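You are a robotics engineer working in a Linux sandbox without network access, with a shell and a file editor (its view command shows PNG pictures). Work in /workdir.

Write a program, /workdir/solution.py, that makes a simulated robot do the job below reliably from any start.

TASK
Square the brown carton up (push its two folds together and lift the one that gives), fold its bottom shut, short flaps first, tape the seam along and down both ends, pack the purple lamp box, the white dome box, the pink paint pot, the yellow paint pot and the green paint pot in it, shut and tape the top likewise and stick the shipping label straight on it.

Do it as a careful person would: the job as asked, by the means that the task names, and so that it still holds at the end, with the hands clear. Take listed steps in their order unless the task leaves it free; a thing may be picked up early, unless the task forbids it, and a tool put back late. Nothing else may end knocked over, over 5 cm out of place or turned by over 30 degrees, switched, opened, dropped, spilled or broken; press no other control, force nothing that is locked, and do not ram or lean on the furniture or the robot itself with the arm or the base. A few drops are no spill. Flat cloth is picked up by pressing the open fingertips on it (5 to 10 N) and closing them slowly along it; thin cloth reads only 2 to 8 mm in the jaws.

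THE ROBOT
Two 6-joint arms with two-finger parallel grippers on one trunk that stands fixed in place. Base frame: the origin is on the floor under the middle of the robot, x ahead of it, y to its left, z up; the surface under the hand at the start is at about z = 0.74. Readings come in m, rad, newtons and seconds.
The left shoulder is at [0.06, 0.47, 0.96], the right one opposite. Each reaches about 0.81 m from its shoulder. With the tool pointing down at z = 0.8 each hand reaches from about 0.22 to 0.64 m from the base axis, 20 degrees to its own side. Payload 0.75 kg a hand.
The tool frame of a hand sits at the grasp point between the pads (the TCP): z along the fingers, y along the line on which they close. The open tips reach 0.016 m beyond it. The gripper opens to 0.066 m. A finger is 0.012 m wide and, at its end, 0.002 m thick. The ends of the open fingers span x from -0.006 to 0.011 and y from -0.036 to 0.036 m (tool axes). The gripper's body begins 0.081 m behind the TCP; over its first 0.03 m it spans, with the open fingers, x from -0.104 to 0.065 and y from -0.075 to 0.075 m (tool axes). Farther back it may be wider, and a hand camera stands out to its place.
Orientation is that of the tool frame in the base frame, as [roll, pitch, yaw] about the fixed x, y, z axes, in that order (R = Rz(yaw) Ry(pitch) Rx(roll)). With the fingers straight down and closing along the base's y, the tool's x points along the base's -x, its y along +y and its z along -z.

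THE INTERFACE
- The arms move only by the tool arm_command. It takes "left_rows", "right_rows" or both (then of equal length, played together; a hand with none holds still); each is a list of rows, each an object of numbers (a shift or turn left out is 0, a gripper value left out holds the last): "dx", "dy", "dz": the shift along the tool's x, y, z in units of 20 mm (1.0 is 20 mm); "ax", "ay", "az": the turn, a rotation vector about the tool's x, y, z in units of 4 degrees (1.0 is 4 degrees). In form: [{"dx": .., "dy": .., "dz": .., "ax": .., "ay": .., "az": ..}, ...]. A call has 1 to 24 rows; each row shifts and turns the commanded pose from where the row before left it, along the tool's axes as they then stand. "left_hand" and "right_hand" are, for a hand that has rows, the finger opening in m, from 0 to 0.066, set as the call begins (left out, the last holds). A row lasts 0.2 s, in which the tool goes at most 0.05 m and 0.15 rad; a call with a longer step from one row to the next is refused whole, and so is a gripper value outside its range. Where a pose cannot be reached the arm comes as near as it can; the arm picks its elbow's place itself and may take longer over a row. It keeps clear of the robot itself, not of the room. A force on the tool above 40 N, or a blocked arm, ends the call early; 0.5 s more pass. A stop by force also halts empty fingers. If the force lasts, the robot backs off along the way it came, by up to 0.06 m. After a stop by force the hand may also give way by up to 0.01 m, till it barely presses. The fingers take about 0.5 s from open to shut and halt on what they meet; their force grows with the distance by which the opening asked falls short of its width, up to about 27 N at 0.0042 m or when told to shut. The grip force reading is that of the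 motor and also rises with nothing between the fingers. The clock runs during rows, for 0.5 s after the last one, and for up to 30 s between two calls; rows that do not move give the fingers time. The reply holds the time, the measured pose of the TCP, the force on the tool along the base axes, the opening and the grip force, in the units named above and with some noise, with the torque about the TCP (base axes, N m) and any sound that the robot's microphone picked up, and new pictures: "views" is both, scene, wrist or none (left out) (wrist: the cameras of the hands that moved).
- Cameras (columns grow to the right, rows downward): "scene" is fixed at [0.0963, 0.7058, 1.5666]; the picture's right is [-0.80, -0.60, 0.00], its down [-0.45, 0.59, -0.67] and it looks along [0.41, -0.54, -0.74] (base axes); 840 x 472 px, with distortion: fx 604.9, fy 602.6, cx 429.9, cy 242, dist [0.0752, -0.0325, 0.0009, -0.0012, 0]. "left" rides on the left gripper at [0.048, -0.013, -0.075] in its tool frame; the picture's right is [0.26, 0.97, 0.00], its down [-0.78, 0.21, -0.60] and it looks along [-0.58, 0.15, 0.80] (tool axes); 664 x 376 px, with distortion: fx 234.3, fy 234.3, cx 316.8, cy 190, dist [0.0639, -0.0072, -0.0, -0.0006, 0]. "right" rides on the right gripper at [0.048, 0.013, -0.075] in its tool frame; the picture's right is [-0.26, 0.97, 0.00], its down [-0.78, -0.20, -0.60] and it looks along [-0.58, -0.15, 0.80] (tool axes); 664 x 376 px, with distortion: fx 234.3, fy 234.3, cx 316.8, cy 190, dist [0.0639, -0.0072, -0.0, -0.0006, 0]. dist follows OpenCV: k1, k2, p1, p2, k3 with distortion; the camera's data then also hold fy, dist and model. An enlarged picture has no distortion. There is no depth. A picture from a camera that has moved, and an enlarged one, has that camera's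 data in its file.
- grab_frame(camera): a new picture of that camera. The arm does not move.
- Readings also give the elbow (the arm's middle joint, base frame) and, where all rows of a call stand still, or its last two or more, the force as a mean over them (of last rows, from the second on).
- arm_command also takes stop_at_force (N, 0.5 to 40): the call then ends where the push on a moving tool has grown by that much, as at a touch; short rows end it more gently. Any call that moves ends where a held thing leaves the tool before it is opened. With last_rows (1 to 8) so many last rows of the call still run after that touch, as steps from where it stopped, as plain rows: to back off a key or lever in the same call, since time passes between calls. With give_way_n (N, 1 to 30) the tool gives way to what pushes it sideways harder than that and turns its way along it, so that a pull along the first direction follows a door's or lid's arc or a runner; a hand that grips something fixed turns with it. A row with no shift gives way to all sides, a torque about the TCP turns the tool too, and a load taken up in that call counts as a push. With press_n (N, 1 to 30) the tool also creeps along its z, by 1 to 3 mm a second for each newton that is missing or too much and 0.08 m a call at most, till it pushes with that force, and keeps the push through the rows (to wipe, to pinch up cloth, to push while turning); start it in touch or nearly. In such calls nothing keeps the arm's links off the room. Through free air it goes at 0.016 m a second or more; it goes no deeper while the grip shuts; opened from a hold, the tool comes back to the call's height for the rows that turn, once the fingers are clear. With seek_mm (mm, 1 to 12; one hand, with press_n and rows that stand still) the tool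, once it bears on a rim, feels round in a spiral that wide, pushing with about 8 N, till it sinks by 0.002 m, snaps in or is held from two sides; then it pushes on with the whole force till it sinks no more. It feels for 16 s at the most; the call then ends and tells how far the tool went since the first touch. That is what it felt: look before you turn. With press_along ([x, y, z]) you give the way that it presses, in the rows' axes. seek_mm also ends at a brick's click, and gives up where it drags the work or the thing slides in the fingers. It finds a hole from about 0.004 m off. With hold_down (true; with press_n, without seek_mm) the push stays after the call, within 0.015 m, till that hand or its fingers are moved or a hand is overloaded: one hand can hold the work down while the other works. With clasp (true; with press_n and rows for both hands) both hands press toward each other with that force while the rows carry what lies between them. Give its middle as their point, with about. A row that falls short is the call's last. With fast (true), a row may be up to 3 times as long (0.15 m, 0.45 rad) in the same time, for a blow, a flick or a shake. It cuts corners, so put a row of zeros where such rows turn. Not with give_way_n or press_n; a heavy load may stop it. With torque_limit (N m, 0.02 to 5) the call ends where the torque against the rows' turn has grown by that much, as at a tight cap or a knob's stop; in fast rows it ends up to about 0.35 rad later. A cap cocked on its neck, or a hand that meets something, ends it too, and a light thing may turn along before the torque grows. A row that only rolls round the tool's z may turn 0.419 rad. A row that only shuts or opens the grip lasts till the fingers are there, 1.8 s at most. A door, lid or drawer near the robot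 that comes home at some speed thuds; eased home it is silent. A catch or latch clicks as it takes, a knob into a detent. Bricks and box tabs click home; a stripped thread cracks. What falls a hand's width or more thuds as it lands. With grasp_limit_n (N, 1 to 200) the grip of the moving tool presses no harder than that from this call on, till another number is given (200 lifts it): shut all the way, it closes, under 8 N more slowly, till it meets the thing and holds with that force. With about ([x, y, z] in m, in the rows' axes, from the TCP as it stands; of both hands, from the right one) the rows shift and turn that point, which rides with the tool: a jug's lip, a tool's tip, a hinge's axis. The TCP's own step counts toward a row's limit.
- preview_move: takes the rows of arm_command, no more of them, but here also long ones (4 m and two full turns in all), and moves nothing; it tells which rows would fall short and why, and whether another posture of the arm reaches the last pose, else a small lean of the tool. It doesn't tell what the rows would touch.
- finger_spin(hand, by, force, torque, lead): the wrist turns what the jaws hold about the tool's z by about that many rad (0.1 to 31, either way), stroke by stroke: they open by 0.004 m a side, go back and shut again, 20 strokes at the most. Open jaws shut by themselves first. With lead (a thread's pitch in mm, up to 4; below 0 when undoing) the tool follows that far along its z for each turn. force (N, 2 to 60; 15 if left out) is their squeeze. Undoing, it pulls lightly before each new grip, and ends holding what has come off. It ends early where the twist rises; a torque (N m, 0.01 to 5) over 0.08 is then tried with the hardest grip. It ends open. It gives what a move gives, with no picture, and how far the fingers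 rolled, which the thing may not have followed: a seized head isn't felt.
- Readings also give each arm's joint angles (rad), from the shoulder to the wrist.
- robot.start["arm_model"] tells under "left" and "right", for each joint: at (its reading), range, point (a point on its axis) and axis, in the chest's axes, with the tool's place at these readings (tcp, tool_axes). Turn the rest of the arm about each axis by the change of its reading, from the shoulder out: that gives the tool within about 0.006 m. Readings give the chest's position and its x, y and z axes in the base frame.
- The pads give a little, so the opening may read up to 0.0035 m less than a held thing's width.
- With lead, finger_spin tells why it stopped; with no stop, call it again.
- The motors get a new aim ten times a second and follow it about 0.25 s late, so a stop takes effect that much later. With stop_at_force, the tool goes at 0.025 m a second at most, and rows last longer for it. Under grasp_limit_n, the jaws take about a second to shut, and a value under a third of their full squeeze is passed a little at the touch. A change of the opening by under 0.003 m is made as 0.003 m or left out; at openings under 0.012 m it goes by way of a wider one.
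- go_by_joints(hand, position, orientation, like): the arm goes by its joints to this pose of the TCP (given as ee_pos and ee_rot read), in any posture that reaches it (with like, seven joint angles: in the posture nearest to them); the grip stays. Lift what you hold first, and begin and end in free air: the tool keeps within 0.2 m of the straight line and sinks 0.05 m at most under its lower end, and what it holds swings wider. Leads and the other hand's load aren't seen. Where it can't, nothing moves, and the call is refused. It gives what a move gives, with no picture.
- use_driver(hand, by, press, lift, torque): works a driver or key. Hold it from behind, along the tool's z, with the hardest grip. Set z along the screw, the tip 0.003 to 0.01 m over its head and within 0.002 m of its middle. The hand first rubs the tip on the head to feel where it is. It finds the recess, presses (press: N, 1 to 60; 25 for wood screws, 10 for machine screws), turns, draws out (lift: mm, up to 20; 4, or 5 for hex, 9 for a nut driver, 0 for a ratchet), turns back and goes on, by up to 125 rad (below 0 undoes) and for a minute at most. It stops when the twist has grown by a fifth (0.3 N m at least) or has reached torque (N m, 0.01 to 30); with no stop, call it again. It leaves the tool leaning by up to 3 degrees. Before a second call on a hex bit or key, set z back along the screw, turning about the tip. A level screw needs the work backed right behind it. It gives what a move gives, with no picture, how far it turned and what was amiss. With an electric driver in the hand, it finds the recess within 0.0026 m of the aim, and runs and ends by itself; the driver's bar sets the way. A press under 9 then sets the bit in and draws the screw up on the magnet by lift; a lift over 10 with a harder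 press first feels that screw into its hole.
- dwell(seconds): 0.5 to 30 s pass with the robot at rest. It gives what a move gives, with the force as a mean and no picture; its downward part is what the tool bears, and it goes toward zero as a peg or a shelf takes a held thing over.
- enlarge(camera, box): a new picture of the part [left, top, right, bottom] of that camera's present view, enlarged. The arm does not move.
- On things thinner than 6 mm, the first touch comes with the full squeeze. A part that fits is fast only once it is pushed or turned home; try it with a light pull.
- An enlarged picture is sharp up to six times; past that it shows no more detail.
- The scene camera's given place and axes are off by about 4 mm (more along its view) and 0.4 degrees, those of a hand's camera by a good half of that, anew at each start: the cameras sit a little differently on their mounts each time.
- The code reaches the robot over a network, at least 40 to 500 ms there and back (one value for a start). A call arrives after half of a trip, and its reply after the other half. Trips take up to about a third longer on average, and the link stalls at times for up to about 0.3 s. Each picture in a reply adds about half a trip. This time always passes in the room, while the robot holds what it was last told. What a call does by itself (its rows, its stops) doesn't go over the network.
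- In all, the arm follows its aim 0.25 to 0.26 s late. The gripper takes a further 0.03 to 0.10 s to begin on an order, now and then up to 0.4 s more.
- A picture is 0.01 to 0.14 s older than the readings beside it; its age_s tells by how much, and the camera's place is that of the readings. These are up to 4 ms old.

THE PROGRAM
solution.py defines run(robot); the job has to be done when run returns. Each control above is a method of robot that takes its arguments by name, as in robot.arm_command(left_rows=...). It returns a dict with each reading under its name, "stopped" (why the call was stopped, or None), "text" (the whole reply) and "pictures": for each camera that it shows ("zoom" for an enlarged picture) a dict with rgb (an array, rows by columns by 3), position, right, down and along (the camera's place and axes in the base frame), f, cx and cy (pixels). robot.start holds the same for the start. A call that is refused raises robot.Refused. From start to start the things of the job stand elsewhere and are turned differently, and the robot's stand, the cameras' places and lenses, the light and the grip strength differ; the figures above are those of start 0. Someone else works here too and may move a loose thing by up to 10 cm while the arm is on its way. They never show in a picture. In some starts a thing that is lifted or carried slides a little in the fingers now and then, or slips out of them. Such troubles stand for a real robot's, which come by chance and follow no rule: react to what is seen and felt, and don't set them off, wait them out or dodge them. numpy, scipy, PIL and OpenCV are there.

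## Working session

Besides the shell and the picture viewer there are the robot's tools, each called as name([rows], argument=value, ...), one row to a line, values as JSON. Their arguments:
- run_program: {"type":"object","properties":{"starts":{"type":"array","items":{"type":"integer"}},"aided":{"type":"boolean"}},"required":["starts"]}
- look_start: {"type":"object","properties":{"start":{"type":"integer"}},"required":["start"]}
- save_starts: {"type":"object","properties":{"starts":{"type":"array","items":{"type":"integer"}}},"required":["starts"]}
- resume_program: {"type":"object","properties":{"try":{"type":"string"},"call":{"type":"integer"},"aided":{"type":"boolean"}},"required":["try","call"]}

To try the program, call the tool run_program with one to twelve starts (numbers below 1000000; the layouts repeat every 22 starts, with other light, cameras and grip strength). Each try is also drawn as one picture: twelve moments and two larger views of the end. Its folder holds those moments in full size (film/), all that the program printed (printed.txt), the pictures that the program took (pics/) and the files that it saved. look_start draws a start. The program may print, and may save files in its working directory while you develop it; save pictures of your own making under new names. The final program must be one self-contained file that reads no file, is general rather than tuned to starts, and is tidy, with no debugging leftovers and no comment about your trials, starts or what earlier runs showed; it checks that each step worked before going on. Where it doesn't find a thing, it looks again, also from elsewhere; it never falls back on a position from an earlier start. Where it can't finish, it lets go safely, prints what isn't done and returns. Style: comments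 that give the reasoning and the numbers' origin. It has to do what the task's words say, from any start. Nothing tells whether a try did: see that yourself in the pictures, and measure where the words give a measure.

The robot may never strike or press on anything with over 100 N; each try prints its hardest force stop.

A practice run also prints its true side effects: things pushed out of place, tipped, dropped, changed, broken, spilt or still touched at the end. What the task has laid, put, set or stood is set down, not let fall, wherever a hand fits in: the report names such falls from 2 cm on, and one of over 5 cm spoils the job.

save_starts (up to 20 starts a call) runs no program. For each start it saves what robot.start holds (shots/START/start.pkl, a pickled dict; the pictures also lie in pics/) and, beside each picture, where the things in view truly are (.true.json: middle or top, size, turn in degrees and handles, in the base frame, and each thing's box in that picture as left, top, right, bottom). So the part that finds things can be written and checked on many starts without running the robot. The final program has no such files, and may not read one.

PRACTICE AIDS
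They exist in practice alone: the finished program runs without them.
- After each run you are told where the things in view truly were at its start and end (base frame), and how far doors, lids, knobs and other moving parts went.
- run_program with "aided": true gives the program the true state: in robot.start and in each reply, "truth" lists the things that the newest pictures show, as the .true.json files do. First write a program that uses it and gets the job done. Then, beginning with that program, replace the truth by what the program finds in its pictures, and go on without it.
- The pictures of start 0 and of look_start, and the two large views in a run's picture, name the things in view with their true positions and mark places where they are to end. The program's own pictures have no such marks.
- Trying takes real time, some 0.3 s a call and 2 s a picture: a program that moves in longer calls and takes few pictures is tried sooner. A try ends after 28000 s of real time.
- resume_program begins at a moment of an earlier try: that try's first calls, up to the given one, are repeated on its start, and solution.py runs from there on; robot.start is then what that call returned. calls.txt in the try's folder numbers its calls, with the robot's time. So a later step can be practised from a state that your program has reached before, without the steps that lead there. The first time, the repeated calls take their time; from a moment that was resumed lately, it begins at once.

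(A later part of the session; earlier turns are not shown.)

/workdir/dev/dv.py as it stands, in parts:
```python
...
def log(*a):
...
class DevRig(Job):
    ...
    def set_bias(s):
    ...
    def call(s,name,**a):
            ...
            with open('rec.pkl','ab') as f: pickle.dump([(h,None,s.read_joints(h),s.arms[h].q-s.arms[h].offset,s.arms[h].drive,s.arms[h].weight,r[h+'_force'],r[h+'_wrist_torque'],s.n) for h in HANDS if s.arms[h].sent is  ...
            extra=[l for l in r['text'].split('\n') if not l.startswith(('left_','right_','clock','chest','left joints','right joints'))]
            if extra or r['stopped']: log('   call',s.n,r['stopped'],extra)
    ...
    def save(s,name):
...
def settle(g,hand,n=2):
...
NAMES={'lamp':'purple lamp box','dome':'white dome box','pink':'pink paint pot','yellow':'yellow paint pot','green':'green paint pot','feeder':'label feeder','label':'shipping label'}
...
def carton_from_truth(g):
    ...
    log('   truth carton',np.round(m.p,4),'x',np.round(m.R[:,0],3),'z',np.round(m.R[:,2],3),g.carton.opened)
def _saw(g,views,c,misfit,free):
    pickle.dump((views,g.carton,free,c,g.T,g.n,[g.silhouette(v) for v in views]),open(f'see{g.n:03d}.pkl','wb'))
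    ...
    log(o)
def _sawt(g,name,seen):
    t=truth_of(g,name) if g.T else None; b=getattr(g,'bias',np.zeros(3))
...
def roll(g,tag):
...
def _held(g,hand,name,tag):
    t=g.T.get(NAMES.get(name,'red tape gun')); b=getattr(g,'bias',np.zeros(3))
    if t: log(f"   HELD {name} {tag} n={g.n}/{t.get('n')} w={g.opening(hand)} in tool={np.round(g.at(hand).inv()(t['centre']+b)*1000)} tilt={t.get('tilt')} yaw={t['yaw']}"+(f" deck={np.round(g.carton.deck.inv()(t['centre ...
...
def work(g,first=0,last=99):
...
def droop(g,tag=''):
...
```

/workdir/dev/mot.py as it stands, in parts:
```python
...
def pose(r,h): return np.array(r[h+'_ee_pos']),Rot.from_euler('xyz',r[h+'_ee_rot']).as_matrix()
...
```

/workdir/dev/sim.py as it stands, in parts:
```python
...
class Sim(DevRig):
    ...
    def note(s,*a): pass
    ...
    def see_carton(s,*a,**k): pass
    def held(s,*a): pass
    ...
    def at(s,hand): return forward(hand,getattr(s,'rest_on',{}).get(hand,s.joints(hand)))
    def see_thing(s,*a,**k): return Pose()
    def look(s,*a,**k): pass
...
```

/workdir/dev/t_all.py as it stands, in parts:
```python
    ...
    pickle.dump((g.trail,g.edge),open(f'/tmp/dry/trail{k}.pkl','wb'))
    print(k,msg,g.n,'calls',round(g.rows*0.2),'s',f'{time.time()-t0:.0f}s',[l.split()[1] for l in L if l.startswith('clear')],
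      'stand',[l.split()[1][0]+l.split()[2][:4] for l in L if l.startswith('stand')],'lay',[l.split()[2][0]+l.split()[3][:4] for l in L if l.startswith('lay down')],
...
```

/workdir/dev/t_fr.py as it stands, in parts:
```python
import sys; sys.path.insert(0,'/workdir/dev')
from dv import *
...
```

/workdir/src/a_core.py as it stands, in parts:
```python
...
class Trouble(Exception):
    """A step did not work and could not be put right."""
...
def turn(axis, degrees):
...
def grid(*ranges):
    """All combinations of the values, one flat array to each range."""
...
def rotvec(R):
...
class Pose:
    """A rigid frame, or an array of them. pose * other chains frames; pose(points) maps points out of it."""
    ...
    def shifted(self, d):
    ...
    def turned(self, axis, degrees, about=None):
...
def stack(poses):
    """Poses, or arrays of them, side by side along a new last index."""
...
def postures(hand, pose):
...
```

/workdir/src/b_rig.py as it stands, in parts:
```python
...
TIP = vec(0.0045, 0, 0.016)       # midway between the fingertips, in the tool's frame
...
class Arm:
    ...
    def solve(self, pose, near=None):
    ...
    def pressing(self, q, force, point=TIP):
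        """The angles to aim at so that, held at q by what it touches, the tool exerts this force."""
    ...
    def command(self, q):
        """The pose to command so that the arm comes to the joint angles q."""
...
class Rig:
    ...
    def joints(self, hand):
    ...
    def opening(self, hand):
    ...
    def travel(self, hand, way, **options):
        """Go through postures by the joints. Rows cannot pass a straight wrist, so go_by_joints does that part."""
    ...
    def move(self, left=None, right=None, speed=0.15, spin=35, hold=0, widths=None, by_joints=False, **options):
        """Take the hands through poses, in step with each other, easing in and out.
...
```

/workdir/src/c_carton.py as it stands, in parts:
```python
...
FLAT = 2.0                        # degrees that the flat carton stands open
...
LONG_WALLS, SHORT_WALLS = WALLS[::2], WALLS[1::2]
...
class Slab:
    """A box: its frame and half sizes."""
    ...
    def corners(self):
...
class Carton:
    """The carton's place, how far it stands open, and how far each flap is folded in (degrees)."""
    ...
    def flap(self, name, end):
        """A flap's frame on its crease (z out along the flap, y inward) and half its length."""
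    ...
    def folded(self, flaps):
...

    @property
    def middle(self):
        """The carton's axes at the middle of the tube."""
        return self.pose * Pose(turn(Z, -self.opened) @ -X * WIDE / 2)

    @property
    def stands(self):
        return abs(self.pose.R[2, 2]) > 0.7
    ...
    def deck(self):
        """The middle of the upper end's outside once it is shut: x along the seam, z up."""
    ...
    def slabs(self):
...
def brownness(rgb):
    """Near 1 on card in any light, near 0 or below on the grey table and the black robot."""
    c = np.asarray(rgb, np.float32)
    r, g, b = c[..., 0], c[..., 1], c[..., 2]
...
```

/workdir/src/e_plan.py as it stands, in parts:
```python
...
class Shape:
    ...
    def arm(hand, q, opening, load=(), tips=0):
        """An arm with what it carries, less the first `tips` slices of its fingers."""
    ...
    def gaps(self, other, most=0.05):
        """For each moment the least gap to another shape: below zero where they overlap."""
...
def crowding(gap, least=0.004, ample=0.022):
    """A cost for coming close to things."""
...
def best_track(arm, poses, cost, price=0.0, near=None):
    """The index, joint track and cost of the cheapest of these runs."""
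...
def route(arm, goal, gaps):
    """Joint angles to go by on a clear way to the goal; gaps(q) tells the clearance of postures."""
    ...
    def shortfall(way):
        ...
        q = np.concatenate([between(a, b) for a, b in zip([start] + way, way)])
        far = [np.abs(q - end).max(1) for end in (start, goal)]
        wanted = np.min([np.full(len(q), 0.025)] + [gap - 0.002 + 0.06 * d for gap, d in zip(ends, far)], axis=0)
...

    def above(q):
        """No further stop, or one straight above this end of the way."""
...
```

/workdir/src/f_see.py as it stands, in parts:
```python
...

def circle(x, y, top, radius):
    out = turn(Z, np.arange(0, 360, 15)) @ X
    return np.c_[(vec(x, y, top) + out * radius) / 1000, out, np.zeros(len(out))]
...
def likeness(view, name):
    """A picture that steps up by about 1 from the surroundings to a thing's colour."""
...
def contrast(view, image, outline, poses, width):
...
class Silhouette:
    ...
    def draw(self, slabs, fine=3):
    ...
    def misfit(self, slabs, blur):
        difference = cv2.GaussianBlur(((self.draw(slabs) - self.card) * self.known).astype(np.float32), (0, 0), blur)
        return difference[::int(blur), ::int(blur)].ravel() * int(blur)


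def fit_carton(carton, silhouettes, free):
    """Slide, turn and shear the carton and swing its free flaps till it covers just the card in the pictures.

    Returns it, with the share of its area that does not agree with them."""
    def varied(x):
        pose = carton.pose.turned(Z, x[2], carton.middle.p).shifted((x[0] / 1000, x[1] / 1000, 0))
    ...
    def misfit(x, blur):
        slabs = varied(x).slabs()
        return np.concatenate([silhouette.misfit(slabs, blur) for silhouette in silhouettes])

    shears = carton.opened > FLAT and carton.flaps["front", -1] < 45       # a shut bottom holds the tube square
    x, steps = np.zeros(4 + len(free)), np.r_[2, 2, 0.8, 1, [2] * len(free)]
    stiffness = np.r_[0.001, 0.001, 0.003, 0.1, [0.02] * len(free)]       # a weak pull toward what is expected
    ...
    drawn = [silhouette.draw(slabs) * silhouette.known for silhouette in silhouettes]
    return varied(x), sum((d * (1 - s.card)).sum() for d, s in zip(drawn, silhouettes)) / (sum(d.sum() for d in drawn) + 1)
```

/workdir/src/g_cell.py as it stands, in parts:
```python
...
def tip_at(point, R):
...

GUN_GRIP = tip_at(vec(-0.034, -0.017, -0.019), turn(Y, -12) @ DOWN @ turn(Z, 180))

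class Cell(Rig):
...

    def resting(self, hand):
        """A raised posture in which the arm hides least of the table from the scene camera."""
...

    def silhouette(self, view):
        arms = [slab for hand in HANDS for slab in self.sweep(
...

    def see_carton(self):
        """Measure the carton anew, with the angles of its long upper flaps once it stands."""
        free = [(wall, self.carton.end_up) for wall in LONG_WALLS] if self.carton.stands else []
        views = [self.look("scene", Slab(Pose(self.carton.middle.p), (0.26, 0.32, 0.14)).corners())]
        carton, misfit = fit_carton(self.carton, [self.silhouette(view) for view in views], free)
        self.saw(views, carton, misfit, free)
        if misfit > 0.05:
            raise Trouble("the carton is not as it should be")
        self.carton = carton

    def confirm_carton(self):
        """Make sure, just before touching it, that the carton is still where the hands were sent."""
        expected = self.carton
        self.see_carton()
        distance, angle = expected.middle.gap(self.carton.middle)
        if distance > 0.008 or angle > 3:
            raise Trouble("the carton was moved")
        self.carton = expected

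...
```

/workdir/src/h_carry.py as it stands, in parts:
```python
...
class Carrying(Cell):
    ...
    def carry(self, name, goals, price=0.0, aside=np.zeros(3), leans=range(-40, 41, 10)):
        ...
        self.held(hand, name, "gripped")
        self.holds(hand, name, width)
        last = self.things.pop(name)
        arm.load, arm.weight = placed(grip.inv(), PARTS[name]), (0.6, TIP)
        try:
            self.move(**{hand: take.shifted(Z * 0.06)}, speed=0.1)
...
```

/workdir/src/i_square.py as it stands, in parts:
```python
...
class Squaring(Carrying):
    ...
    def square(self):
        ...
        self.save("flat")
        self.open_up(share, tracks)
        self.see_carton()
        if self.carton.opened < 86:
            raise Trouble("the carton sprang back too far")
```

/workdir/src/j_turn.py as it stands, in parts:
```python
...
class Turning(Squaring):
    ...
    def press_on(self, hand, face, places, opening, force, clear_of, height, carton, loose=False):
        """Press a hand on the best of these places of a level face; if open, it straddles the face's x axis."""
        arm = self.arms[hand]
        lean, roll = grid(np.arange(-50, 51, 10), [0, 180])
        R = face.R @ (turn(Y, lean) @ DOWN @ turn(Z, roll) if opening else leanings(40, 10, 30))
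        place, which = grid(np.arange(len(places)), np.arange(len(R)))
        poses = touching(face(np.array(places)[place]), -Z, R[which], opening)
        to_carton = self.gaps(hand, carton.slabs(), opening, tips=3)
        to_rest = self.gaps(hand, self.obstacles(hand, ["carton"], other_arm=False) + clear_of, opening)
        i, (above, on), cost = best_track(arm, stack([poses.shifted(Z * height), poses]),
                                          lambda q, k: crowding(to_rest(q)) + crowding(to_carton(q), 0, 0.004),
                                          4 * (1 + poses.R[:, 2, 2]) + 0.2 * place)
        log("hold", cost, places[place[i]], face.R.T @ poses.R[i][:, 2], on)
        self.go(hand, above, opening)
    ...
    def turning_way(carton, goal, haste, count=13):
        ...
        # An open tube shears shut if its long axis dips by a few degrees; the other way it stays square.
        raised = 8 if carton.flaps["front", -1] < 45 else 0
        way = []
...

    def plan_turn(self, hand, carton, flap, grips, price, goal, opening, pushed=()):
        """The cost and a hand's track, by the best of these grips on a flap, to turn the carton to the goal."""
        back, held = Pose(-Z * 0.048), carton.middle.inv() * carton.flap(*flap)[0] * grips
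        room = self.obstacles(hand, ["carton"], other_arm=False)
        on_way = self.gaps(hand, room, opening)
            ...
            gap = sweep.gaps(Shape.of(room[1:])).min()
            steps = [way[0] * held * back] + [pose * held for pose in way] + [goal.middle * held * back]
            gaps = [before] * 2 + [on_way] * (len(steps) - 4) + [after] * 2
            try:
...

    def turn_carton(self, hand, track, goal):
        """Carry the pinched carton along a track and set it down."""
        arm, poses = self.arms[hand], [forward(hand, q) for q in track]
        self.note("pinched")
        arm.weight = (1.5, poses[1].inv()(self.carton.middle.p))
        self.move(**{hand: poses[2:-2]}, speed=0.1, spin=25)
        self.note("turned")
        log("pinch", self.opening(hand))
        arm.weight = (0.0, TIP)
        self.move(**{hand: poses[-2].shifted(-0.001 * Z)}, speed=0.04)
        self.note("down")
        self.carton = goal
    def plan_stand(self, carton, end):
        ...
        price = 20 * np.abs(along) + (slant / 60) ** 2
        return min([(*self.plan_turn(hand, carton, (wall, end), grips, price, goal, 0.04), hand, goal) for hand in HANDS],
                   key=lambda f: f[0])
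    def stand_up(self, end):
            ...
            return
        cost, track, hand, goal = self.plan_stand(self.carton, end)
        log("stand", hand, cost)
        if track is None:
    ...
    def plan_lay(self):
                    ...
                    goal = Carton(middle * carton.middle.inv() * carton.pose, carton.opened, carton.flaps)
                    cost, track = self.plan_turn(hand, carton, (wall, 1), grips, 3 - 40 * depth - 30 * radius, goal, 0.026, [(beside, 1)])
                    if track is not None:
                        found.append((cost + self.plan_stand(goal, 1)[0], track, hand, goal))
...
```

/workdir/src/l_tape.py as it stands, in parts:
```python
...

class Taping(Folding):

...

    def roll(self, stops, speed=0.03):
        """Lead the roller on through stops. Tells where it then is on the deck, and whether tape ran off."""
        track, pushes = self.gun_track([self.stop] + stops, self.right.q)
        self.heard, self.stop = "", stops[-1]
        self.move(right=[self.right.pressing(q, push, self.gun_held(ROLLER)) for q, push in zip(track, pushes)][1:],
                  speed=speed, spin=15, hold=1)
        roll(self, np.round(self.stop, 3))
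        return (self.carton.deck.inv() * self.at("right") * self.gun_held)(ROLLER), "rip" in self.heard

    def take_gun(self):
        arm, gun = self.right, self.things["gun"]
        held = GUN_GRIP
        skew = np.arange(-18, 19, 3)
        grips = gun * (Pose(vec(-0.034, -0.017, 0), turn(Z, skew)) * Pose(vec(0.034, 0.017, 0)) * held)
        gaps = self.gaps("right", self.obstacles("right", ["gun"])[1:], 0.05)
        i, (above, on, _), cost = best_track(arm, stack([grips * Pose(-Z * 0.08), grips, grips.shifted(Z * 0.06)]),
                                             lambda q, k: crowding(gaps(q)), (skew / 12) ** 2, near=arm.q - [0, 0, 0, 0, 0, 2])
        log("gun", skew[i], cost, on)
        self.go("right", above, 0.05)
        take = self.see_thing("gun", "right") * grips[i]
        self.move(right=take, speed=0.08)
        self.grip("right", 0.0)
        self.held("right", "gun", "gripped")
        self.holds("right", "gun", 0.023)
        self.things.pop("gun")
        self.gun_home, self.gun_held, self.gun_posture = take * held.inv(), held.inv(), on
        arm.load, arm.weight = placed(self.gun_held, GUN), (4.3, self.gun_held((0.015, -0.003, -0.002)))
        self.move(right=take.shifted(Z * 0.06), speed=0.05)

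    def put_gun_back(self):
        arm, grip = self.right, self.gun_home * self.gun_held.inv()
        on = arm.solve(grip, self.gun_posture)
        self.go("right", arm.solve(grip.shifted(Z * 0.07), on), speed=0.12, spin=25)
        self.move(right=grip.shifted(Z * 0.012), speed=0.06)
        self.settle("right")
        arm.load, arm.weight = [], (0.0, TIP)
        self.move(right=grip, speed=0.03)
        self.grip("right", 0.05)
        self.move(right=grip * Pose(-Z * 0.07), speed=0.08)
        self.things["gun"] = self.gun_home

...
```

View /workdir/v/m1.png

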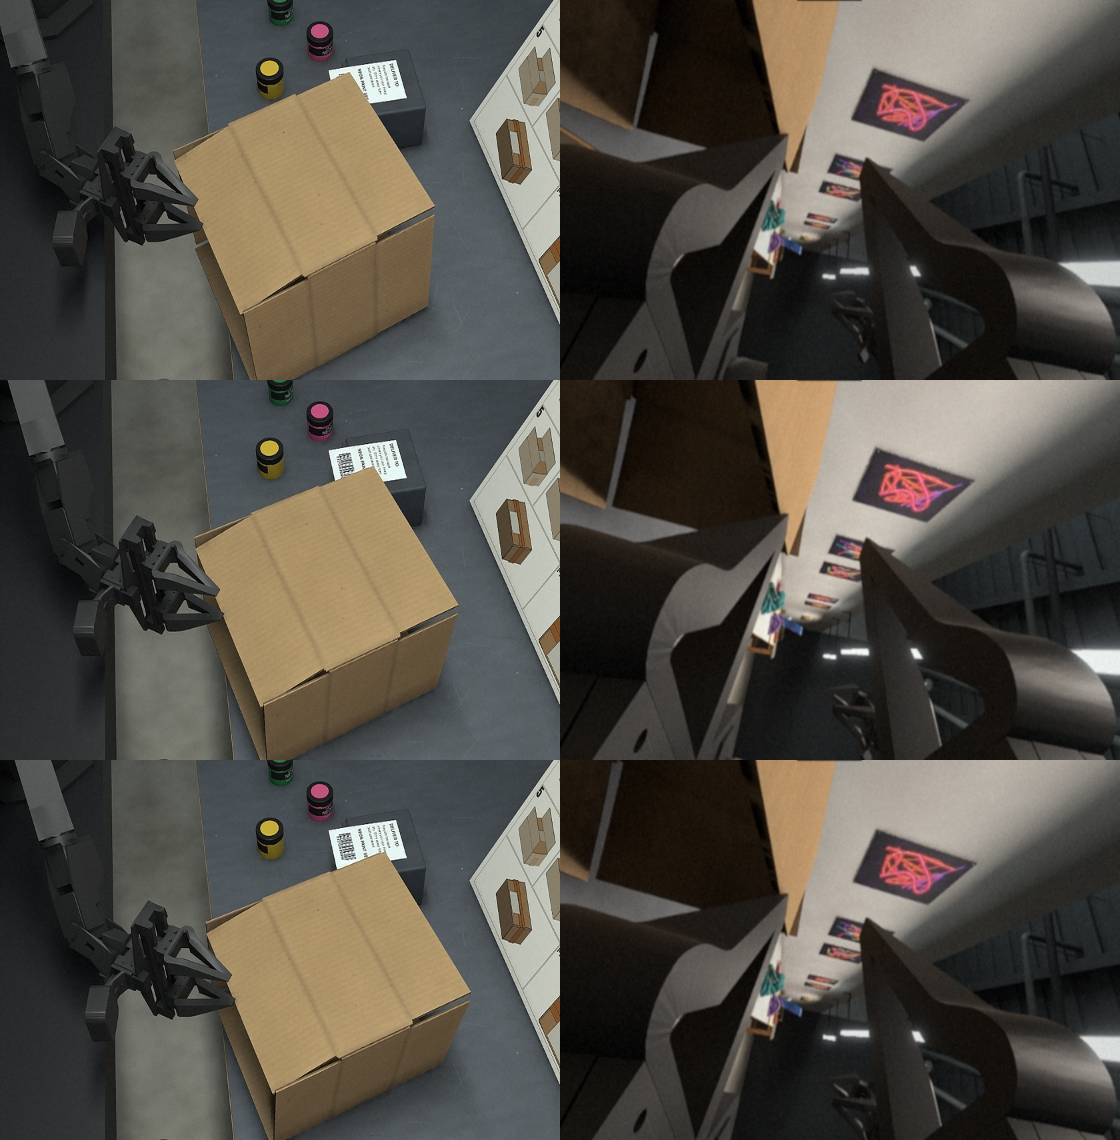

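```bash
cd /workdir && mkdir -p bak/1200 && cp -r src dev bak/1200/ && python3 - <<'EOF'
def sub(p,old,new,cnt=1):
    s=open(p).read(); assert s.count(old)>=1,(p,old); open(p,'w').write(s.replace(old,new) if cnt==0 else s.replace(old,new,cnt))
def cut(p,a,b,new):
    s=open(p).read(); i=s.index(a); j=s.index(b,i) if b else len(s); open(p,'w').write(s[:i]+new+s[j:])
open('dev/ed.py','w').write('''def sub(p,old,new,cnt=1):
    p='/workdir/'+p; s=open(p).read(); assert s.count(old)>=1,(p,old); open(p,'w').write(s.replace(old,new) if cnt==0 else s.replace(old,new,cnt))
def cut(p,a,b,new):
    p='/workdir/'+p; s=open(p).read(); i=s.index(a); j=s.index(b,i) if b else len(s); open(p,'w').write(s[:i]+new+s[j:])
''')
# route floor
cut('src/e_plan.py','        far = [np.abs(q - end)','    def above(q)','''        far, clear = [np.abs(q - end).max(1) for end in (start, goal)], gaps(q)
        wanted, least = (np.minimum(most, np.min([gap - 0.002 + slope * d for gap, d in zip(ends, far)], axis=0))
                         for most, slope in ((0.025, 0.06), (0.008, 0.01)))
        return np.max(wanted - clear) + 0.015 * np.any(clear < least - 0.001)

''')
# refusals
sub('src/b_rig.py','''        arm = self.arms[hand]
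        target = arm.command(q)
        like = np.insert(q - arm.offset, 2, 0.0)
        self.call("go_by_joints", hand=hand, position=target.p.tolist(), like=like.tolist(),
                  orientation=Rotation.from_matrix(target.R).as_euler("xyz").tolist())
        arm.sent = target
''','''        arm = self.arms[hand]
        before, target = arm.q, arm.command(q)
        try:
            reply = self.call("go_by_joints", hand=hand, position=target.p.tolist(), like=np.insert(q - arm.offset, 2, 0.0).tolist(),
                              orientation=Rotation.from_matrix(target.R).as_euler("xyz").tolist())
        except self.robot.Refused as refusal:
            arm.q = before
            raise Trouble(f"the {hand} arm would not go by its joints ({refusal})") from None
        arm.sent = target
        return reply
''')
# plan_turn
sub('src/j_turn.py','def plan_turn(self, hand, carton, flap, grips, price, goal, opening, pushed=()):','def plan_turn(self, hand, carton, flap, grips, ready, price, goal, opening, pushed=()):')
sub('src/j_turn.py','''        back, held = Pose(-Z * 0.048), carton.middle.inv() * carton.flap(*flap)[0] * grips
''','''        held, off = (carton.middle.inv() * carton.flap(*flap)[0] * poses for poses in (grips, ready))
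''')
sub('src/j_turn.py','''            steps = [way[0] * held * back] + [pose * held for pose in way] + [goal.middle * held * back]
''','''            steps = [carton.middle * off] + [pose * held for pose in way] + [goal.middle * off]
''')
sub('src/j_turn.py','(wall, end), grips, price, goal, 0.04)','(wall, end), grips, grips.shifted(Z * 0.05), price, goal, 0.04)')
sub('src/j_turn.py','''                    cost, track = self.plan_turn(hand, carton, (wall, 1), grips, 3 - 40 * depth - 30 * radius, goal, 0.026, [(beside, 1)])
''','''                    cost, track = self.plan_turn(hand, carton, (wall, 1), grips, grips * Pose(-Z * 0.048),
                                                 3 - 40 * depth - 30 * radius, goal, 0.026, [(beside, 1)])
''')
sub('src/j_turn.py','''        self.note("pinched")
        arm.weight''','''        self.note("pinched")
        self.pinches(hand)
        arm.weight''')
sub('src/j_turn.py','''        arm.weight = (0.0, TIP)
        self.move(**{hand: poses[-2]''','''        arm.weight = (0.0, TIP)
        self.pinches(hand)
        self.move(**{hand: poses[-2]''')
sub('src/j_turn.py','''    def turn_carton(self''','''    def pinches(self, hand):
        """The 4 mm board reads about 2.4 mm in the jaws."""
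        if not 0.001 < self.opening(hand) < 0.012:
            raise Trouble(f"the {hand} hand has no hold of the flap")

    def turn_carton(self''')
sub('src/j_turn.py','''            return
        cost, track, hand, goal = self.plan_stand''','''            return
        if self.carton.opened < 85:
            self.square()
        cost, track, hand, goal = self.plan_stand''')
# carton fit
cut('src/f_see.py','    slabs = varied(x).slabs()\n    drawn',None,'''    return varied(x)


def seek_carton(carton, silhouette):
    """Guesses for a carton that is not as it was left: tipped a quarter turn, swung, sheared and slid."""
    guesses, score = [], (2 * silhouette.card - 1) * silhouette.known
    for tip, yaw, opened in zip(*grid([0, -90, 90], np.arange(-60, 61, 20), [90] if carton.shut else [FLAT, 20, 45, 70, 90, 110])):
        guess = Carton(Pose(R=turn(Z, yaw) @ carton.pose.R @ turn(X, tip)), opened, carton.flaps)
        lowest = min(slab.corners()[:, 2].min() for slab in guess.slabs())
        guess.pose = guess.pose.shifted((carton.middle.p - guess.middle.p) * [1, 1, 0] + Z * (TABLE - lowest))
        match = cv2.matchTemplate(np.pad(score, 56), silhouette.draw(guess.slabs()), cv2.TM_CCORR)
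        row, column = np.array(np.unravel_index(match.argmax(), match.shape)) - 56
        ray = silhouette.eye.R @ vec(column, row, silhouette.focal)
        spot = silhouette.eye.p + ray * (carton.middle.p - silhouette.eye.p)[2] / ray[2]
        guess.pose = guess.pose.shifted(spot - carton.middle.p)
        guesses.append((match.max(), guess))
    return [guess for _, guess in sorted(guesses, key=lambda found: -found[0])[:8]]
''')
sub('src/f_see.py','''def fit_carton(carton, silhouettes, free):
    """Slide, turn and shear the carton and swing its free flaps till it covers just the card in the pictures.

    Returns it, with the share of its area that does not agree with them."""
''','''def fit_carton(carton, silhouette):
    """Slide, turn and shear the carton, and swing its long upper flaps, till it covers just the card in the picture."""
''')
sub('src/f_see.py','''        slabs = varied(x).slabs()
        return np.concatenate([silhouette.misfit(slabs, blur) for silhouette in silhouettes])

    shears = carton.opened > FLAT and carton.flaps["front", -1] < 45       # a shut bottom holds the tube square
''','''        return silhouette.misfit(varied(x).slabs(), blur)

    free = [(wall, carton.end_up) for wall in LONG_WALLS] if carton.stands else []
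    shears = carton.opened > FLAT and not carton.shut
''')
sub('src/f_see.py','''        return difference[::int(blur), ::int(blur)].ravel() * int(blur)
''','''        return difference[::int(blur), ::int(blur)].ravel() * int(blur)

    def disagreement(self, carton):
        """The area where the carton is drawn on no card, or card is left over beside it, as a share of its own."""
        drawn = self.draw(carton.slabs())
        near = cv2.dilate(drawn, np.ones((21, 21))) * self.known
        return (np.abs(drawn - self.card) * near).sum() / ((drawn * self.known).sum() + 1)
''')
sub('src/c_carton.py','''    @property
    def end_up(self):''','''    @property
    def shut(self):
        """Whether the bottom is taped, which also holds the tube square."""
        return self.flaps["front", -1] > 80

    @property
    def end_up(self):''')
sub('src/j_turn.py','raised = 8 if carton.flaps["front", -1] < 45 else 0','raised = 0 if carton.shut else 8')
EOF
cat > dev/t_see.py <<'EOF'
import sys; sys.path.insert(0,'/workdir/dev')
from dv import *
for f in sys.argv[1:]:
    views,prior,free,c,T,n,sil=pickle.load(open(f,'rb')); s=sil[0]
    t0=time.time(); k=fit_carton(prior,s); d=s.disagreement(k); o=f'{f[5:]} d={d:.3f} open={k.opened:.0f} stands={k.stands}'
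    if d>0.06 or os.environ.get('ALL'):
        G=[fit_carton(g,s) for g in seek_carton(prior,s)]
        class Z0: pass
        z=Z0(); z.T=T; z.carton=c; t=carton_from_truth(z)
        o+=f' true {t.opened:.0f} '+str([(round(s.disagreement(g),3),int(g.stands),round(g.opened),round(g.middle.gap(t.middle)[0]*1000),round(g.middle.gap(t.middle)[1])) for g in sorted(G,key=s.disagreement)[:4]])+f' {time.time()-t0:.0f}s'
    print(o.replace('np.float32',''))
EOF
python3 dev/t_see.py runs/070_start*/see*.pkl | cut -c1-220
```

```text
070_start0/see026.pkl d=0.008 open=2 stands=False
070_start0/see052.pkl d=0.014 open=2 stands=False
070_start0/see056.pkl d=0.025 open=2 stands=False
070_start0/see060.pkl d=0.034 open=2 stands=False
070_start0/see087.pkl d=0.208 open=46 stands=False true 2 [((0.036), 0, 2, 2, 0), ((0.133), 0, 13, 17, 1), ((0.196), 0, 33, 45, 0), ((0.197), 0, 38, 50, 0)] 7s
070_start0/see088.pkl d=0.208 open=47 stands=False true 2 [((0.036), 0, 2, 2, 0), ((0.137), 0, 13, 18, 1), ((0.197), 0, 37, 49, 0), ((0.197), 0, 34, 45, 0)] 7s
070_start0/see089.pkl d=0.208 open=47 stands=False true 2 [((0.037), 0, 2, 2, 0), ((0.143), 0, 14, 19, 1), ((0.196), 0, 33, 45, 0), ((0.196), 0, 39, 51, 0)] 7s
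070_start11/see026.pkl d=0.011 open=2 stands=False
070_start11/see048.pkl d=0.014 open=2 stands=False
070_start11/see052.pkl d=0.041 open=2 stands=False
070_start11/see057.pkl d=0.046 open=2 stands=False
070_start11/see081.pkl d=0.013 open=94 stands=False
070_start11/see082.pkl d=0.013 open=94 stands=False
070_start11/see087.pkl d=0.013 open=94 stands=False
070_start11/see096.pkl d=0.017 open=89 stands=True
070_start11/see101.pkl d=0.020 open=89 stands=True
070_start11/see109.pkl d=0.019 open=89 stands=True
070_start11/see117.pkl d=0.015 open=89 stands=True
070_start11/see126.pkl d=0.032 open=89 stands=True
070_start11/see130.pkl d=0.029 open=89 stands=True
070_start14/see026.pkl d=0.010 open=2 stands=False
070_start14/see039.pkl d=0.010 open=2 stands=False
070_start14/see050.pkl d=0.010 open=2 stands=False
070_start14/see069.pkl d=0.011 open=2 stands=False
070_start14/see073.pkl d=0.010 open=2 stands=False
070_start14/see076.pkl d=0.013 open=2 stands=False
070_start14/see098.pkl d=0.015 open=93 stands=False
070_start14/see099.pkl d=0.015 open=93 stands=False
070_start14/see103.pkl d=0.019 open=93 stands=False
070_start14/see112.pkl d=0.210 open=79 stands=True true 80 [((0.01), 0, 100, 9, 180), ((0.011), 0, 79, 2, 0), ((0.011), 0, 79, 2, 0), ((0.011), 0, 79, 2, 0)] 7s
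070_start14/see113.pkl d=0.211 open=79 stands=True true 80 [((0.01), 0, 79, 2, 0), ((0.01), 0, 100, 9, 180), ((0.011), 0, 79, 2, 0), ((0.011), 0, 79, 2, 0)] 6s
070_start14/see114.pkl d=0.209 open=79 stands=True true 80 [((0.01), 0, 100, 9, 180), ((0.01), 0, 79, 2, 0), ((0.01), 0, 79, 2, 0), ((0.011), 0, 79, 2, 0)] 6s
070_start2/see026.pkl d=0.016 open=2 stands=False
070_start2/see062.pkl d=0.018 open=2 stands=False
070_start2/see066.pkl d=0.009 open=2 stands=False
070_start2/see072.pkl d=0.008 open=2 stands=False
070_start2/see099.pkl d=0.087 open=2 stands=False true 14 [((0.026), 0, 14, 4, 0), ((0.026), 0, 14, 4, 0), ((0.028), 0, 14, 4, 0), ((0.087), 0, 2, 26, 2)] 8s
070_start2/see104.pkl d=0.062 open=2 stands=False true 14 [((0.008), 0, 14, 5, 0), ((0.012), 0, 15, 5, 0), ((0.061), 0, 2, 23, 3), ((0.093), 1, 64, 150, 90)] 7s
070_start2/see108.pkl d=0.011 open=2 stands=False
070_start2/see113.pkl d=0.008 open=2 stands=False
070_start2/see125.pkl d=0.014 open=2 stands=False
070_start2/see132.pkl d=0.009 open=2 stands=False
```

```bash
cd /workdir && python3 - <<'EOF'
import sys; sys.path.insert(0,'dev')
from ed import *
sub('src/f_see.py','''        lowest = min(slab''','''        if not carton.shut and max(guess.pose.R[2, 1], -guess.pose.R[2, 2]) < 0.7:
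            continue                  # an open tube looks the same either way up
        lowest = min(slab''')
sub('src/f_see.py','[:8]]','[:6]]')
cut('src/g_cell.py','    def silhouette(self, view):','    def confirm_carton','''    def see_carton(self):
        """Measure the carton anew, with the angles of its long upper flaps once it stands."""
        view = self.look("scene", Slab(Pose(self.carton.middle.p), (0.26, 0.32, 0.14)).corners())
        arms = [slab for hand in HANDS for slab in self.sweep(hand, self.joints(hand), self.opening(hand), self.arms[hand].load)]
        silhouette = Silhouette(view, self.carton.middle.p, arms)
        fits = [fit_carton(self.carton, silhouette)]
        # A good fit leaves 1 to 4 % in dispute.
        if silhouette.disagreement(fits[0]) > 0.055:
            fits += [fit_carton(guess, silhouette) for guess in seek_carton(self.carton, silhouette)]
        carton = min(fits, key=lambda fit: silhouette.disagreement(fit) + 0.02 * (fit is not fits[0]))
        if FLAT != carton.opened < 4.5:
            carton = fit_carton(Carton(carton.pose), silhouette)
        self.saw(view, silhouette, carton)
        if silhouette.disagreement(carton) > 0.1:
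            raise Trouble("the carton is not as it should be")
        self.carton = carton

''')
sub('src/g_cell.py','GUN_GRIP = tip_at(vec(-0.034, -0.017, -0.019), turn(Y, -12) @ DOWN @ turn(Z, 180))','''# The fingers hold only with their ends, which must lie wholly on the flat of the handle, or the gun droops.
GUN_PINCH = vec(-0.035, -0.017, -0.007)
GUN_GRIP = tip_at(GUN_PINCH, turn(Y, -5) @ DOWN @ turn(Z, 180))''')
cut('src/g_cell.py','''        arm = self.arms[hand]
        arm.trim = np.zeros(6)
        widest''','    def resting','''        arm = self.arms[hand]
        arm.trim = np.zeros(6)
        gaps = self.gaps(hand, self.obstacles(hand, without), max(self.opening(hand), opening or 0))
        self.travel(hand, route(arm, q, gaps), speed=speed, spin=spin, widths={hand: opening})

''')
sub('src/i_square.py','''        self.open_up(share, tracks)
        self.see_carton()
''','''        try:
            self.open_up(share, tracks)
        finally:
            self.carton.opened = max(self.carton.opened, 8)        # no longer known to be flat
        self.see_carton()
''')
cut('dev/dv.py','def _saw(g','def _sawt','''def _saw(g,view,sil,c):
    free=[(w,c.end_up) for w in LONG_WALLS] if c.stands else []
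    pickle.dump(([view],g.carton,free,c,g.T,g.n,[sil]),open(f'see{g.n:03d}.pkl','wb'))
    o=f'   SAW n={g.n} d={sil.disagreement(c):.3f} moved={g.carton.middle.gap(c.middle)[0]*1000:.0f} mid={np.round(c.middle.p,3)} open={c.opened:.1f} '+' '.join(f'{k[0][0]}{k[1]}={c.flaps[k]:.0f}' for k in free)
    try:
        t=carton_from_truth(g); b=getattr(g,'bias',np.zeros(3)); o+=f' | err={np.round((c.middle.p-t.middle.p-b)*1000,1)} {np.round(np.degrees(rotvec(c.pose.R@t.pose.R.T)),1)} true open={t.opened:.0f} '+' '.join(f'{t.flaps[k]:.0f}' for k in free)
    except Exception as e: o+=' no truth'
    log(o)
''')
sub('dev/dv.py',"if not l.startswith(('left_',","if not l.startswith(('stops so far','left_',")
# carry: look at the grip
sub('src/h_carry.py','''        self.holds(hand, name, width)
        last = self.things.pop(name)
''','''        self.holds(hand, name, width)
        self.see_thing(name, hand)
        last = self.things.pop(name)
''')
cut('src/l_tape.py','    def roll(self',None,'''    def roll(self, stops, speed=0.03):
        """Lead the roller on through stops. Tells where it then is on the deck."""
        track, pushes = self.gun_track([self.stop] + stops, self.right.q)
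        self.heard, self.stop = "", stops[-1]
        self.move(right=[self.right.pressing(q, push, self.gun_held(ROLLER)) for q, push in zip(track, pushes)][1:],
                  speed=speed, spin=15, hold=1)
        roll(self, np.round(self.stop, 3))
        return (self.carton.deck.inv() * self.at("right") * self.gun_held)(ROLLER)

    def see_gun(self, droops=(0.0,), slides=(0.0,)):
        """Find the gun in the hand by the rim of its red hub: how far it has drooped, or how far along it is held."""
        self.holds("right", "gun", 0.023)
        view, (droop, slide, aside) = self.look("right"), grid(droops, slides, np.arange(-5, 6) * 0.001)
        poses = self.gun_held * Pose(np.outer(slide, X)) * Pose().turned(Y, droop, GUN_PINCH - 0.006 * Z)
        fits = contrast(view, likeness(view, "gun"), circle(35, 9.3, 26, 35.5, np.arange(110, 251, 5)),
                        self.at("right") * poses * Pose(np.outer(aside, Y)), 0.0012)
        best = fits.argmax()
        log("see gun", round(fits[best], 2), droop[best], slide[best], aside[best])
        if fits[best] > 0.2 and abs(droop[best]) + abs(slide[best]) * 1000 > 1:
            self.gun_held = poses[best]
        self.right.load = placed(self.gun_held, GUN)
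        self.held("right", "gun", "seen")

    def take_gun(self):
        # The jaws turn the gun their way as they shut, which lets the wrist keep off its stop.
        arm, skew = self.right, np.arange(-15, 16, 3)
        grips = self.things["gun"] * Pose().turned(Z, skew, GUN_PINCH) * GUN_GRIP
        gaps = self.gaps("right", self.obstacles("right", ["gun"])[1:], 0.05)
        i, (above, on, _), cost = best_track(arm, stack([grips * Pose(-Z * 0.08), grips, grips.shifted(Z * 0.06)]),
                                             lambda q, k: crowding(gaps(q)), (skew / 12) ** 2, near=arm.q - [0, 0, 0, 0, 0, 2])
        log("gun", skew[i], cost, on)
        self.go("right", above, 0.05)
        take = self.see_thing("gun", "right") * grips[i]
        self.move(right=take, speed=0.08)
        self.settle("right")
        self.grip("right", 0.0)
        self.gun_held = GUN_GRIP.inv()
        self.see_gun(slides=np.arange(-12, 13) * 0.001)
        self.things.pop("gun")
        self.gun_home, self.gun_posture = take * self.gun_held, on
        arm.weight = (4.3, self.gun_held((0.015, -0.003, -0.002)))
        self.move(right=take.shifted(Z * 0.06), speed=0.05)

    def put_gun_back(self):
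        arm = self.right
        self.go("right", arm.solve(self.gun_home.shifted(Z * 0.08) * self.gun_held.inv(), self.gun_posture), speed=0.12, spin=25)
        self.see_gun(DROOPS)
        grip = self.gun_home * self.gun_held.inv()
        self.move(right=grip.shifted(Z * 0.012), speed=0.06)
        self.settle("right")
        arm.load, arm.weight = [], (0.0, TIP)
        self.move(right=grip, speed=0.03)
        self.things["gun"] = self.gun_home
        self.grip("right", 0.05)
        self.move(right=grip * Pose(-Z * 0.07), speed=0.08)

    def start_strip(self):
        """Press the roller on the far wall till the tape is heard to run off. Tells the wall's place and the push."""
        self.settle("right")
        self.stop = START
        self.save("pre")
        for k, force in enumerate((5, 7, 9, 11)):
            x = self.roll([(-0.136, -0.026 + 0.002 * k + dz, -157, force, 0) for dz in (0, 0.004)])[0]
            if "rip" in self.heard:
                return np.clip(x, -0.142, -0.13), force
        self.roll([START])
        raise Trouble("the tape does not take")

    def cut_strip(self, x):
        """Tip the gun forward on the near wall till its blade is heard to part the tape."""
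        for force in (3.5, 6):
            for pitch in (36, 44, 52, 58, 64):
                a = np.radians(pitch)
                self.roll([(x + max(0, 0.025 * np.sin(a) - 0.011 * np.cos(a) - 0.012), -0.044, -pitch, -force, 0)])
                if "snap" in self.heard:
                    self.roll([(x + 0.035, -0.035, -pitch, 0, 0)])
                    return
            self.roll([(x, -0.044, -27, -6, 0)])
        raise Trouble("the tape was not cut")

    def tape(self):
        """Lay one strip from down the far end, along the seam, to down the near end, and cut it."""
        middle = (-0.03, 0.012, -90, 0, 0)
        first = [START, (-0.136, -0.007, -157, 0, 0), (-0.124, 0.02, -130, 0, 0), (-0.105, 0.012, -105, 0, 0), middle]
        second = [middle, (0.03, 0.012, -78, 0, 0), (0.11, 0.012, -60, 0, 0), (0.13, 0.005, -45, 0, 0),
                  (0.136, -0.01, -27, 0, 0), (0.136, -0.044, -27, 0, 0), (0.15, -0.044, -60, 0, 0)]
        self.gun_held = GUN_GRIP.inv()
        q = min(postures("right", self.gun_on_deck(np.array(START[0]), *START[1:3]) * GUN_GRIP), key=lambda q: abs(q[3]))
        self.hold_down("left", [(x, 0, 0) for x in (0.05, 0.065, 0.08, 0.095)], OPEN, 18, self.gun_sweep(first, q), 0.075)
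        self.note("hold")
        self.take_gun()
        self.go("right", self.gun_track([START], q)[0][0], speed=0.12, spin=25)
        self.see_gun(DROOPS)
        self.move(right=self.gun_track(first + second, self.right.q)[0][0], speed=0.05)
        x, force = self.start_strip()
        self.roll([(x, -0.007, -157, force, 0), (x, 0.008, -145, 5, 0)])
        self.roll([(x + 0.012, 0.021, -128, 0, 0), (x + 0.028, 0.019, -108, 0, 0)])
        z = np.clip(self.roll([(x + 0.034, 0.012, -98, 0, -7)])[2], 0.006, 0.018)
        self.roll([(-0.06, z, -90, 0, -7), (-0.03, z, -90, 0, -7)], 0.04)
        # The strip holds the flaps by now, so the left hand can step aside and only keep the carton from sliding.
        self.let_go("left")
        self.hold_down("left", [(x, y, 0) for x in (0.02, 0.05, 0.08) for y in (-0.052, -0.064)], 0.0, 16,
                       self.gun_sweep(second, self.right.q), 0.03, loose=False)
        self.note("hold2")
        self.save("hop")
        self.roll([(0.03, z, -78, 0, -7), (0.07, z, -72, 0, -7), (0.112, z, -64, 0, -7)], 0.04)
        self.roll([(0.125, z, -52, 0, 0), (0.143, 0.006, -38, 0, 0), (0.144, -0.010, -28, 0, 0)])
        x = np.clip(self.roll([(0.136, -0.010, -27, -6, 0)])[0], 0.13, 0.142)
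        self.roll([(x, -0.044, -27, -6, 0)])
        self.cut_strip(x)
        self.move(right=self.right.aim.shifted(Z * 0.07), speed=0.08)
        self.let_go("left")
        self.park("left")
        self.put_gun_back()
        self.park("right")
        self.see_carton()
        if min(self.long_flaps()) < 75:
            raise Trouble("the tape does not hold the flaps")
''')
sub('src/l_tape.py','class Taping(Folding):','''DROOPS = np.arange(-10, 25, 0.5)
START = (-0.158, -0.026, -157, 0, 0)


class Taping(Folding):''')
sub('src/f_see.py','''def circle(x, y, top, radius):
    out = turn(Z, np.arange(0, 360, 15)) @ X''','''def circle(x, y, top, radius, angles=np.arange(0, 360, 15)):
    out = turn(Z, angles) @ X''')
sub('dev/dv.py',"    t=g.T.get(NAMES.get(name,'red tape gun')); b=","    if name=='gun' and 'red tape gun' in g.T: return droop(g,tag)\n    t=g.T.get(NAMES.get(name,'red tape gun')); b=")
EOF
cat > solution.py <<'EOF'
import sys; sys.path.insert(0,'/workdir/dev')
from dv import *
@guarded
def run(robot):
    g=DevRig(robot)
    g.survey(); g.set_bias(); log('bias',g.bias,g.edge); work(g)
EOF
cat dev/sim.py | head -70; cat dev/t_all.py
```

```text
# the job with no robot: arms go where they are told, things are where they are believed
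import sys,os; sys.path.insert(0,'/workdir/dev'); os.makedirs('/tmp/dry',exist_ok=True); os.chdir('/tmp/dry')
import dv
from dv import *
LAY=pickle.load(open('/workdir/st/layouts.pkl','rb'))
class Sim(DevRig):
    def __init__(s,k):
        L=LAY[k]; s.T={}; s.n=0; s.rows=0; s.trail=[]; s.halt=True; s.arms={h:Arm(h) for h in HANDS}; s.left,s.right=s.arms['left'],s.arms['right']
        s.scene=View({**L['eye'],'rgb':np.zeros((472,840,3),np.uint8)}); s.scene_fix=Pose(); s.blank(); s.reply={'clock':0}
        s.rests={h:s.resting(h) for h in HANDS}
        for h,a in s.arms.items(): a.q=s.rests[h]; a.sent=a.aim; a.width=OPEN
        s.call('x'); s.things={n:Pose(*p) for n,p in L['things'].items()}; s.carton=flat_carton(*L['flat']); s.bound_table()
    def call(s,name,**a):
        for h in HANDS:
            s.reply[h+'_joint angles']=np.insert(s.arms[h].q,2,0); s.reply[h+'_width']=s.arms[h].width
        s.rows+=len(a.get('left_rows',a.get('right_rows',[]))); s.n+=1; s.reply.update(stopped=None,text=''); s.heard+='rip snap'; return s.reply
    def note(s,*a): pass
    def save(s,*a): pass
    def see_carton(s,*a,**k): pass
    def held(s,*a): pass
    def holds(s,*a): pass
    def look_round(s): [s.park(h) for h in HANDS]
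    def bear(s,*a,**k): return (Squaring.bear(s,*a,**k),0.41-0.01*(a[0][-1][0]==21))[1]
    def play(s,tracks,*a,**k):
        for h,t in tracks.items(): s.trail+=[(getattr(s,'k',0),h,q,s.arms[h].width,s.arms[h].load) for q in t[::2]]
        return Rig.play(s,tracks,*a,**k)
    def at(s,hand): return forward(hand,getattr(s,'rest_on',{}).get(hand,s.joints(hand)))
    def see_thing(s,*a,**k): return Pose()
    def look(s,*a,**k): pass
dv.snap=dv.roll=dv.find_thing=lambda *a,**k:None
Arm.pressing=lambda s,q,*a:q
def plot(g,extra=(),txt=''):
    im=np.full((300,520,3),255,np.uint8); P=lambda p:(int((0.7-p[1])*370),int((0.9-p[0])*370))
    for x in np.arange(0.2,0.81,0.1): cv2.line(im,P((x,-0.7)),P((x,0.7)),(225,225,225),1)
    for y in np.arange(-0.6,0.61,0.1): cv2.line(im,P((0.1,y)),P((0.9,y)),(225,225,225) if abs(y)>.01 else (150,150,150),1)
    cv2.line(im,P((g.edge,-0.7)),P((g.edge,0.7)),(255,150,150),1)
    def draw(slabs,col):
        for b in slabs: cv2.polylines(im,[cv2.convexHull(np.array([P(c) for c in b.corners()]))],True,col,1)
    for slabs,col in extra: draw(slabs,col)
    C={'pink':(255,100,160),'yellow':(220,190,0),'green':(0,150,0),'lamp':(130,0,200),'dome':(0,150,200),'gun':(255,0,0)}
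    for n,p in g.things.items(): draw(placed(p,PARTS[n]),C.get(n,(0,0,0)))
    draw(g.carton.slabs(),(170,120,60)); cv2.putText(im,txt,(5,20),0,0.55,(0,0,0),1); cv2.rectangle(im,(0,0),(519,299),(0,0,0)); return im
from sim import *
import faulthandler; faulthandler.dump_traceback_later(int(os.environ.get("TO",500)),exit=True)
import traceback
os.makedirs(f'/tmp/dry/{os.getpid()}',exist_ok=True); os.chdir(f'/tmp/dry/{os.getpid()}')
ks=[int(a) for a in sys.argv[1:]] or range(20)
for k in ks:
    open('log.txt','w'); g=Sim(k); t0=time.time(); msg='ok'
    try: work(g)
    except (RuntimeError,Trouble) as e: msg=f'step {g.k} '+[l for l in open('log.txt') if l.startswith('TROUBLE')][-1].strip()
    L=open('log.txt').read(); open(f'/tmp/dry/log{k}.txt','w').write(L); L=L.splitlines()
    pickle.dump((g.trail,g.edge),open(f'/tmp/dry/trail{k}.pkl','wb'))
    print(k,msg,g.n,'calls',round(g.rows*0.2),'s',f'{time.time()-t0:.0f}s',[l.split()[1] for l in L if l.startswith('clear')],
      'stand',[l.split()[1][0]+l.split()[2][:4] for l in L if l.startswith('stand')],'lay',[l.split()[2][0]+l.split()[3][:4] for l in L if l.startswith('lay down')],
      'flap',[round(float(l.split()[3])) for l in L if l.startswith('flap')],'hold',[round(float(l.split()[1])) for l in L if l.startswith('hold')],flush=True)
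```

```bash
cd /workdir && python3 - <<'EOF'
import sys; sys.path.insert(0,'dev')
from ed import *
sub('src/c_carton.py','''        """Whether the bottom is taped, which also holds the tube square."""
        return self.flaps["front", -1] > 80''','''        """Whether the bottom is taped, which also holds the tube square. Only taped flaps are at just 90 degrees."""
        return self.flaps["front", -1] == 90''')
sub('src/f_see.py','for wall in LONG_WALLS] if carton.stands else []','for wall in LONG_WALLS if carton.stands and carton.flaps[wall, carton.end_up] != 90]')
sub('src/l_tape.py','''    def tape(self):
        """Lay one strip''','''    def lay_strip(self):
        """Lay one strip''')
cut('src/l_tape.py','''        self.park("right")
        self.see_carton()''',None,'''
    def tape(self):
        flaps = [(wall, self.carton.end_up) for wall in LONG_WALLS]
        try:
            self.lay_strip()
        finally:
            self.carton = self.carton.folded(dict.fromkeys(flaps, 80))        # to be seen
        self.park("right")
        self.see_carton()
        if min(self.long_flaps()) < 72:
            raise Trouble("the tape does not hold the flaps")
        self.carton = self.carton.folded(dict.fromkeys(flaps, 90))
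''')
sub('dev/sim.py',"    def holds(s,*a): pass\n","    def holds(s,*a): pass\n    def pinches(s,*a): pass\n    def see_gun(s,*a,**k): s.right.load=placed(s.gun_held,GUN)\n    def feel_table(s,*a): return dict.fromkeys(HANDS,0.0)\n")
sub('dev/sim.py',"s.reply[h+'_width']=s.arms[h].width","s.reply[h+'_width']=s.arms[h].width; s.reply[h+'_force']=0")
EOF
(python3 dev/t_all.py 14 2 & python3 dev/t_all.py 11 0; wait) 2>&1 | tail -20 | cut -c1-250
```

```text
14 ok 299 calls 549 s 84s ['lamp', 'yellow'] stand ['l6.54', 'l0.27'] lay ['l2.20'] flap [8, 8, 1, 0, 1, 3, 1, 2, 1, 3] hold [0, 1, 0, 0, 0, 1, 0, 0, 0]
11 ok 298 calls 578 s 95s ['pink'] stand ['l2.61', 'l0.38'] lay ['l2.33'] flap [8, 7, 1, 1, 1, 2, 1, 2, 1, 2] hold [0, 1, 0, 1, 0, 1, 0, 0, 0]
2 ok 300 calls 603 s 98s ['lamp', 'green'] stand ['l6.29', 'l0.38'] lay ['l2.33'] flap [8, 7, 1, 1, 1, 2, 1, 2, 1, 2] hold [0, 1, 0, 1, 0, 1, 0, 0, 0]
0 ok 323 calls 646 s 93s ['lamp', 'pink'] stand ['l3.10', 'l0.25'] lay ['l2.21'] flap [8, 8, 1, 1, 1, 3, 1, 2, 1, 3] hold [0, 1, 0, 0, 0, 1, 0, 0, 0]
```

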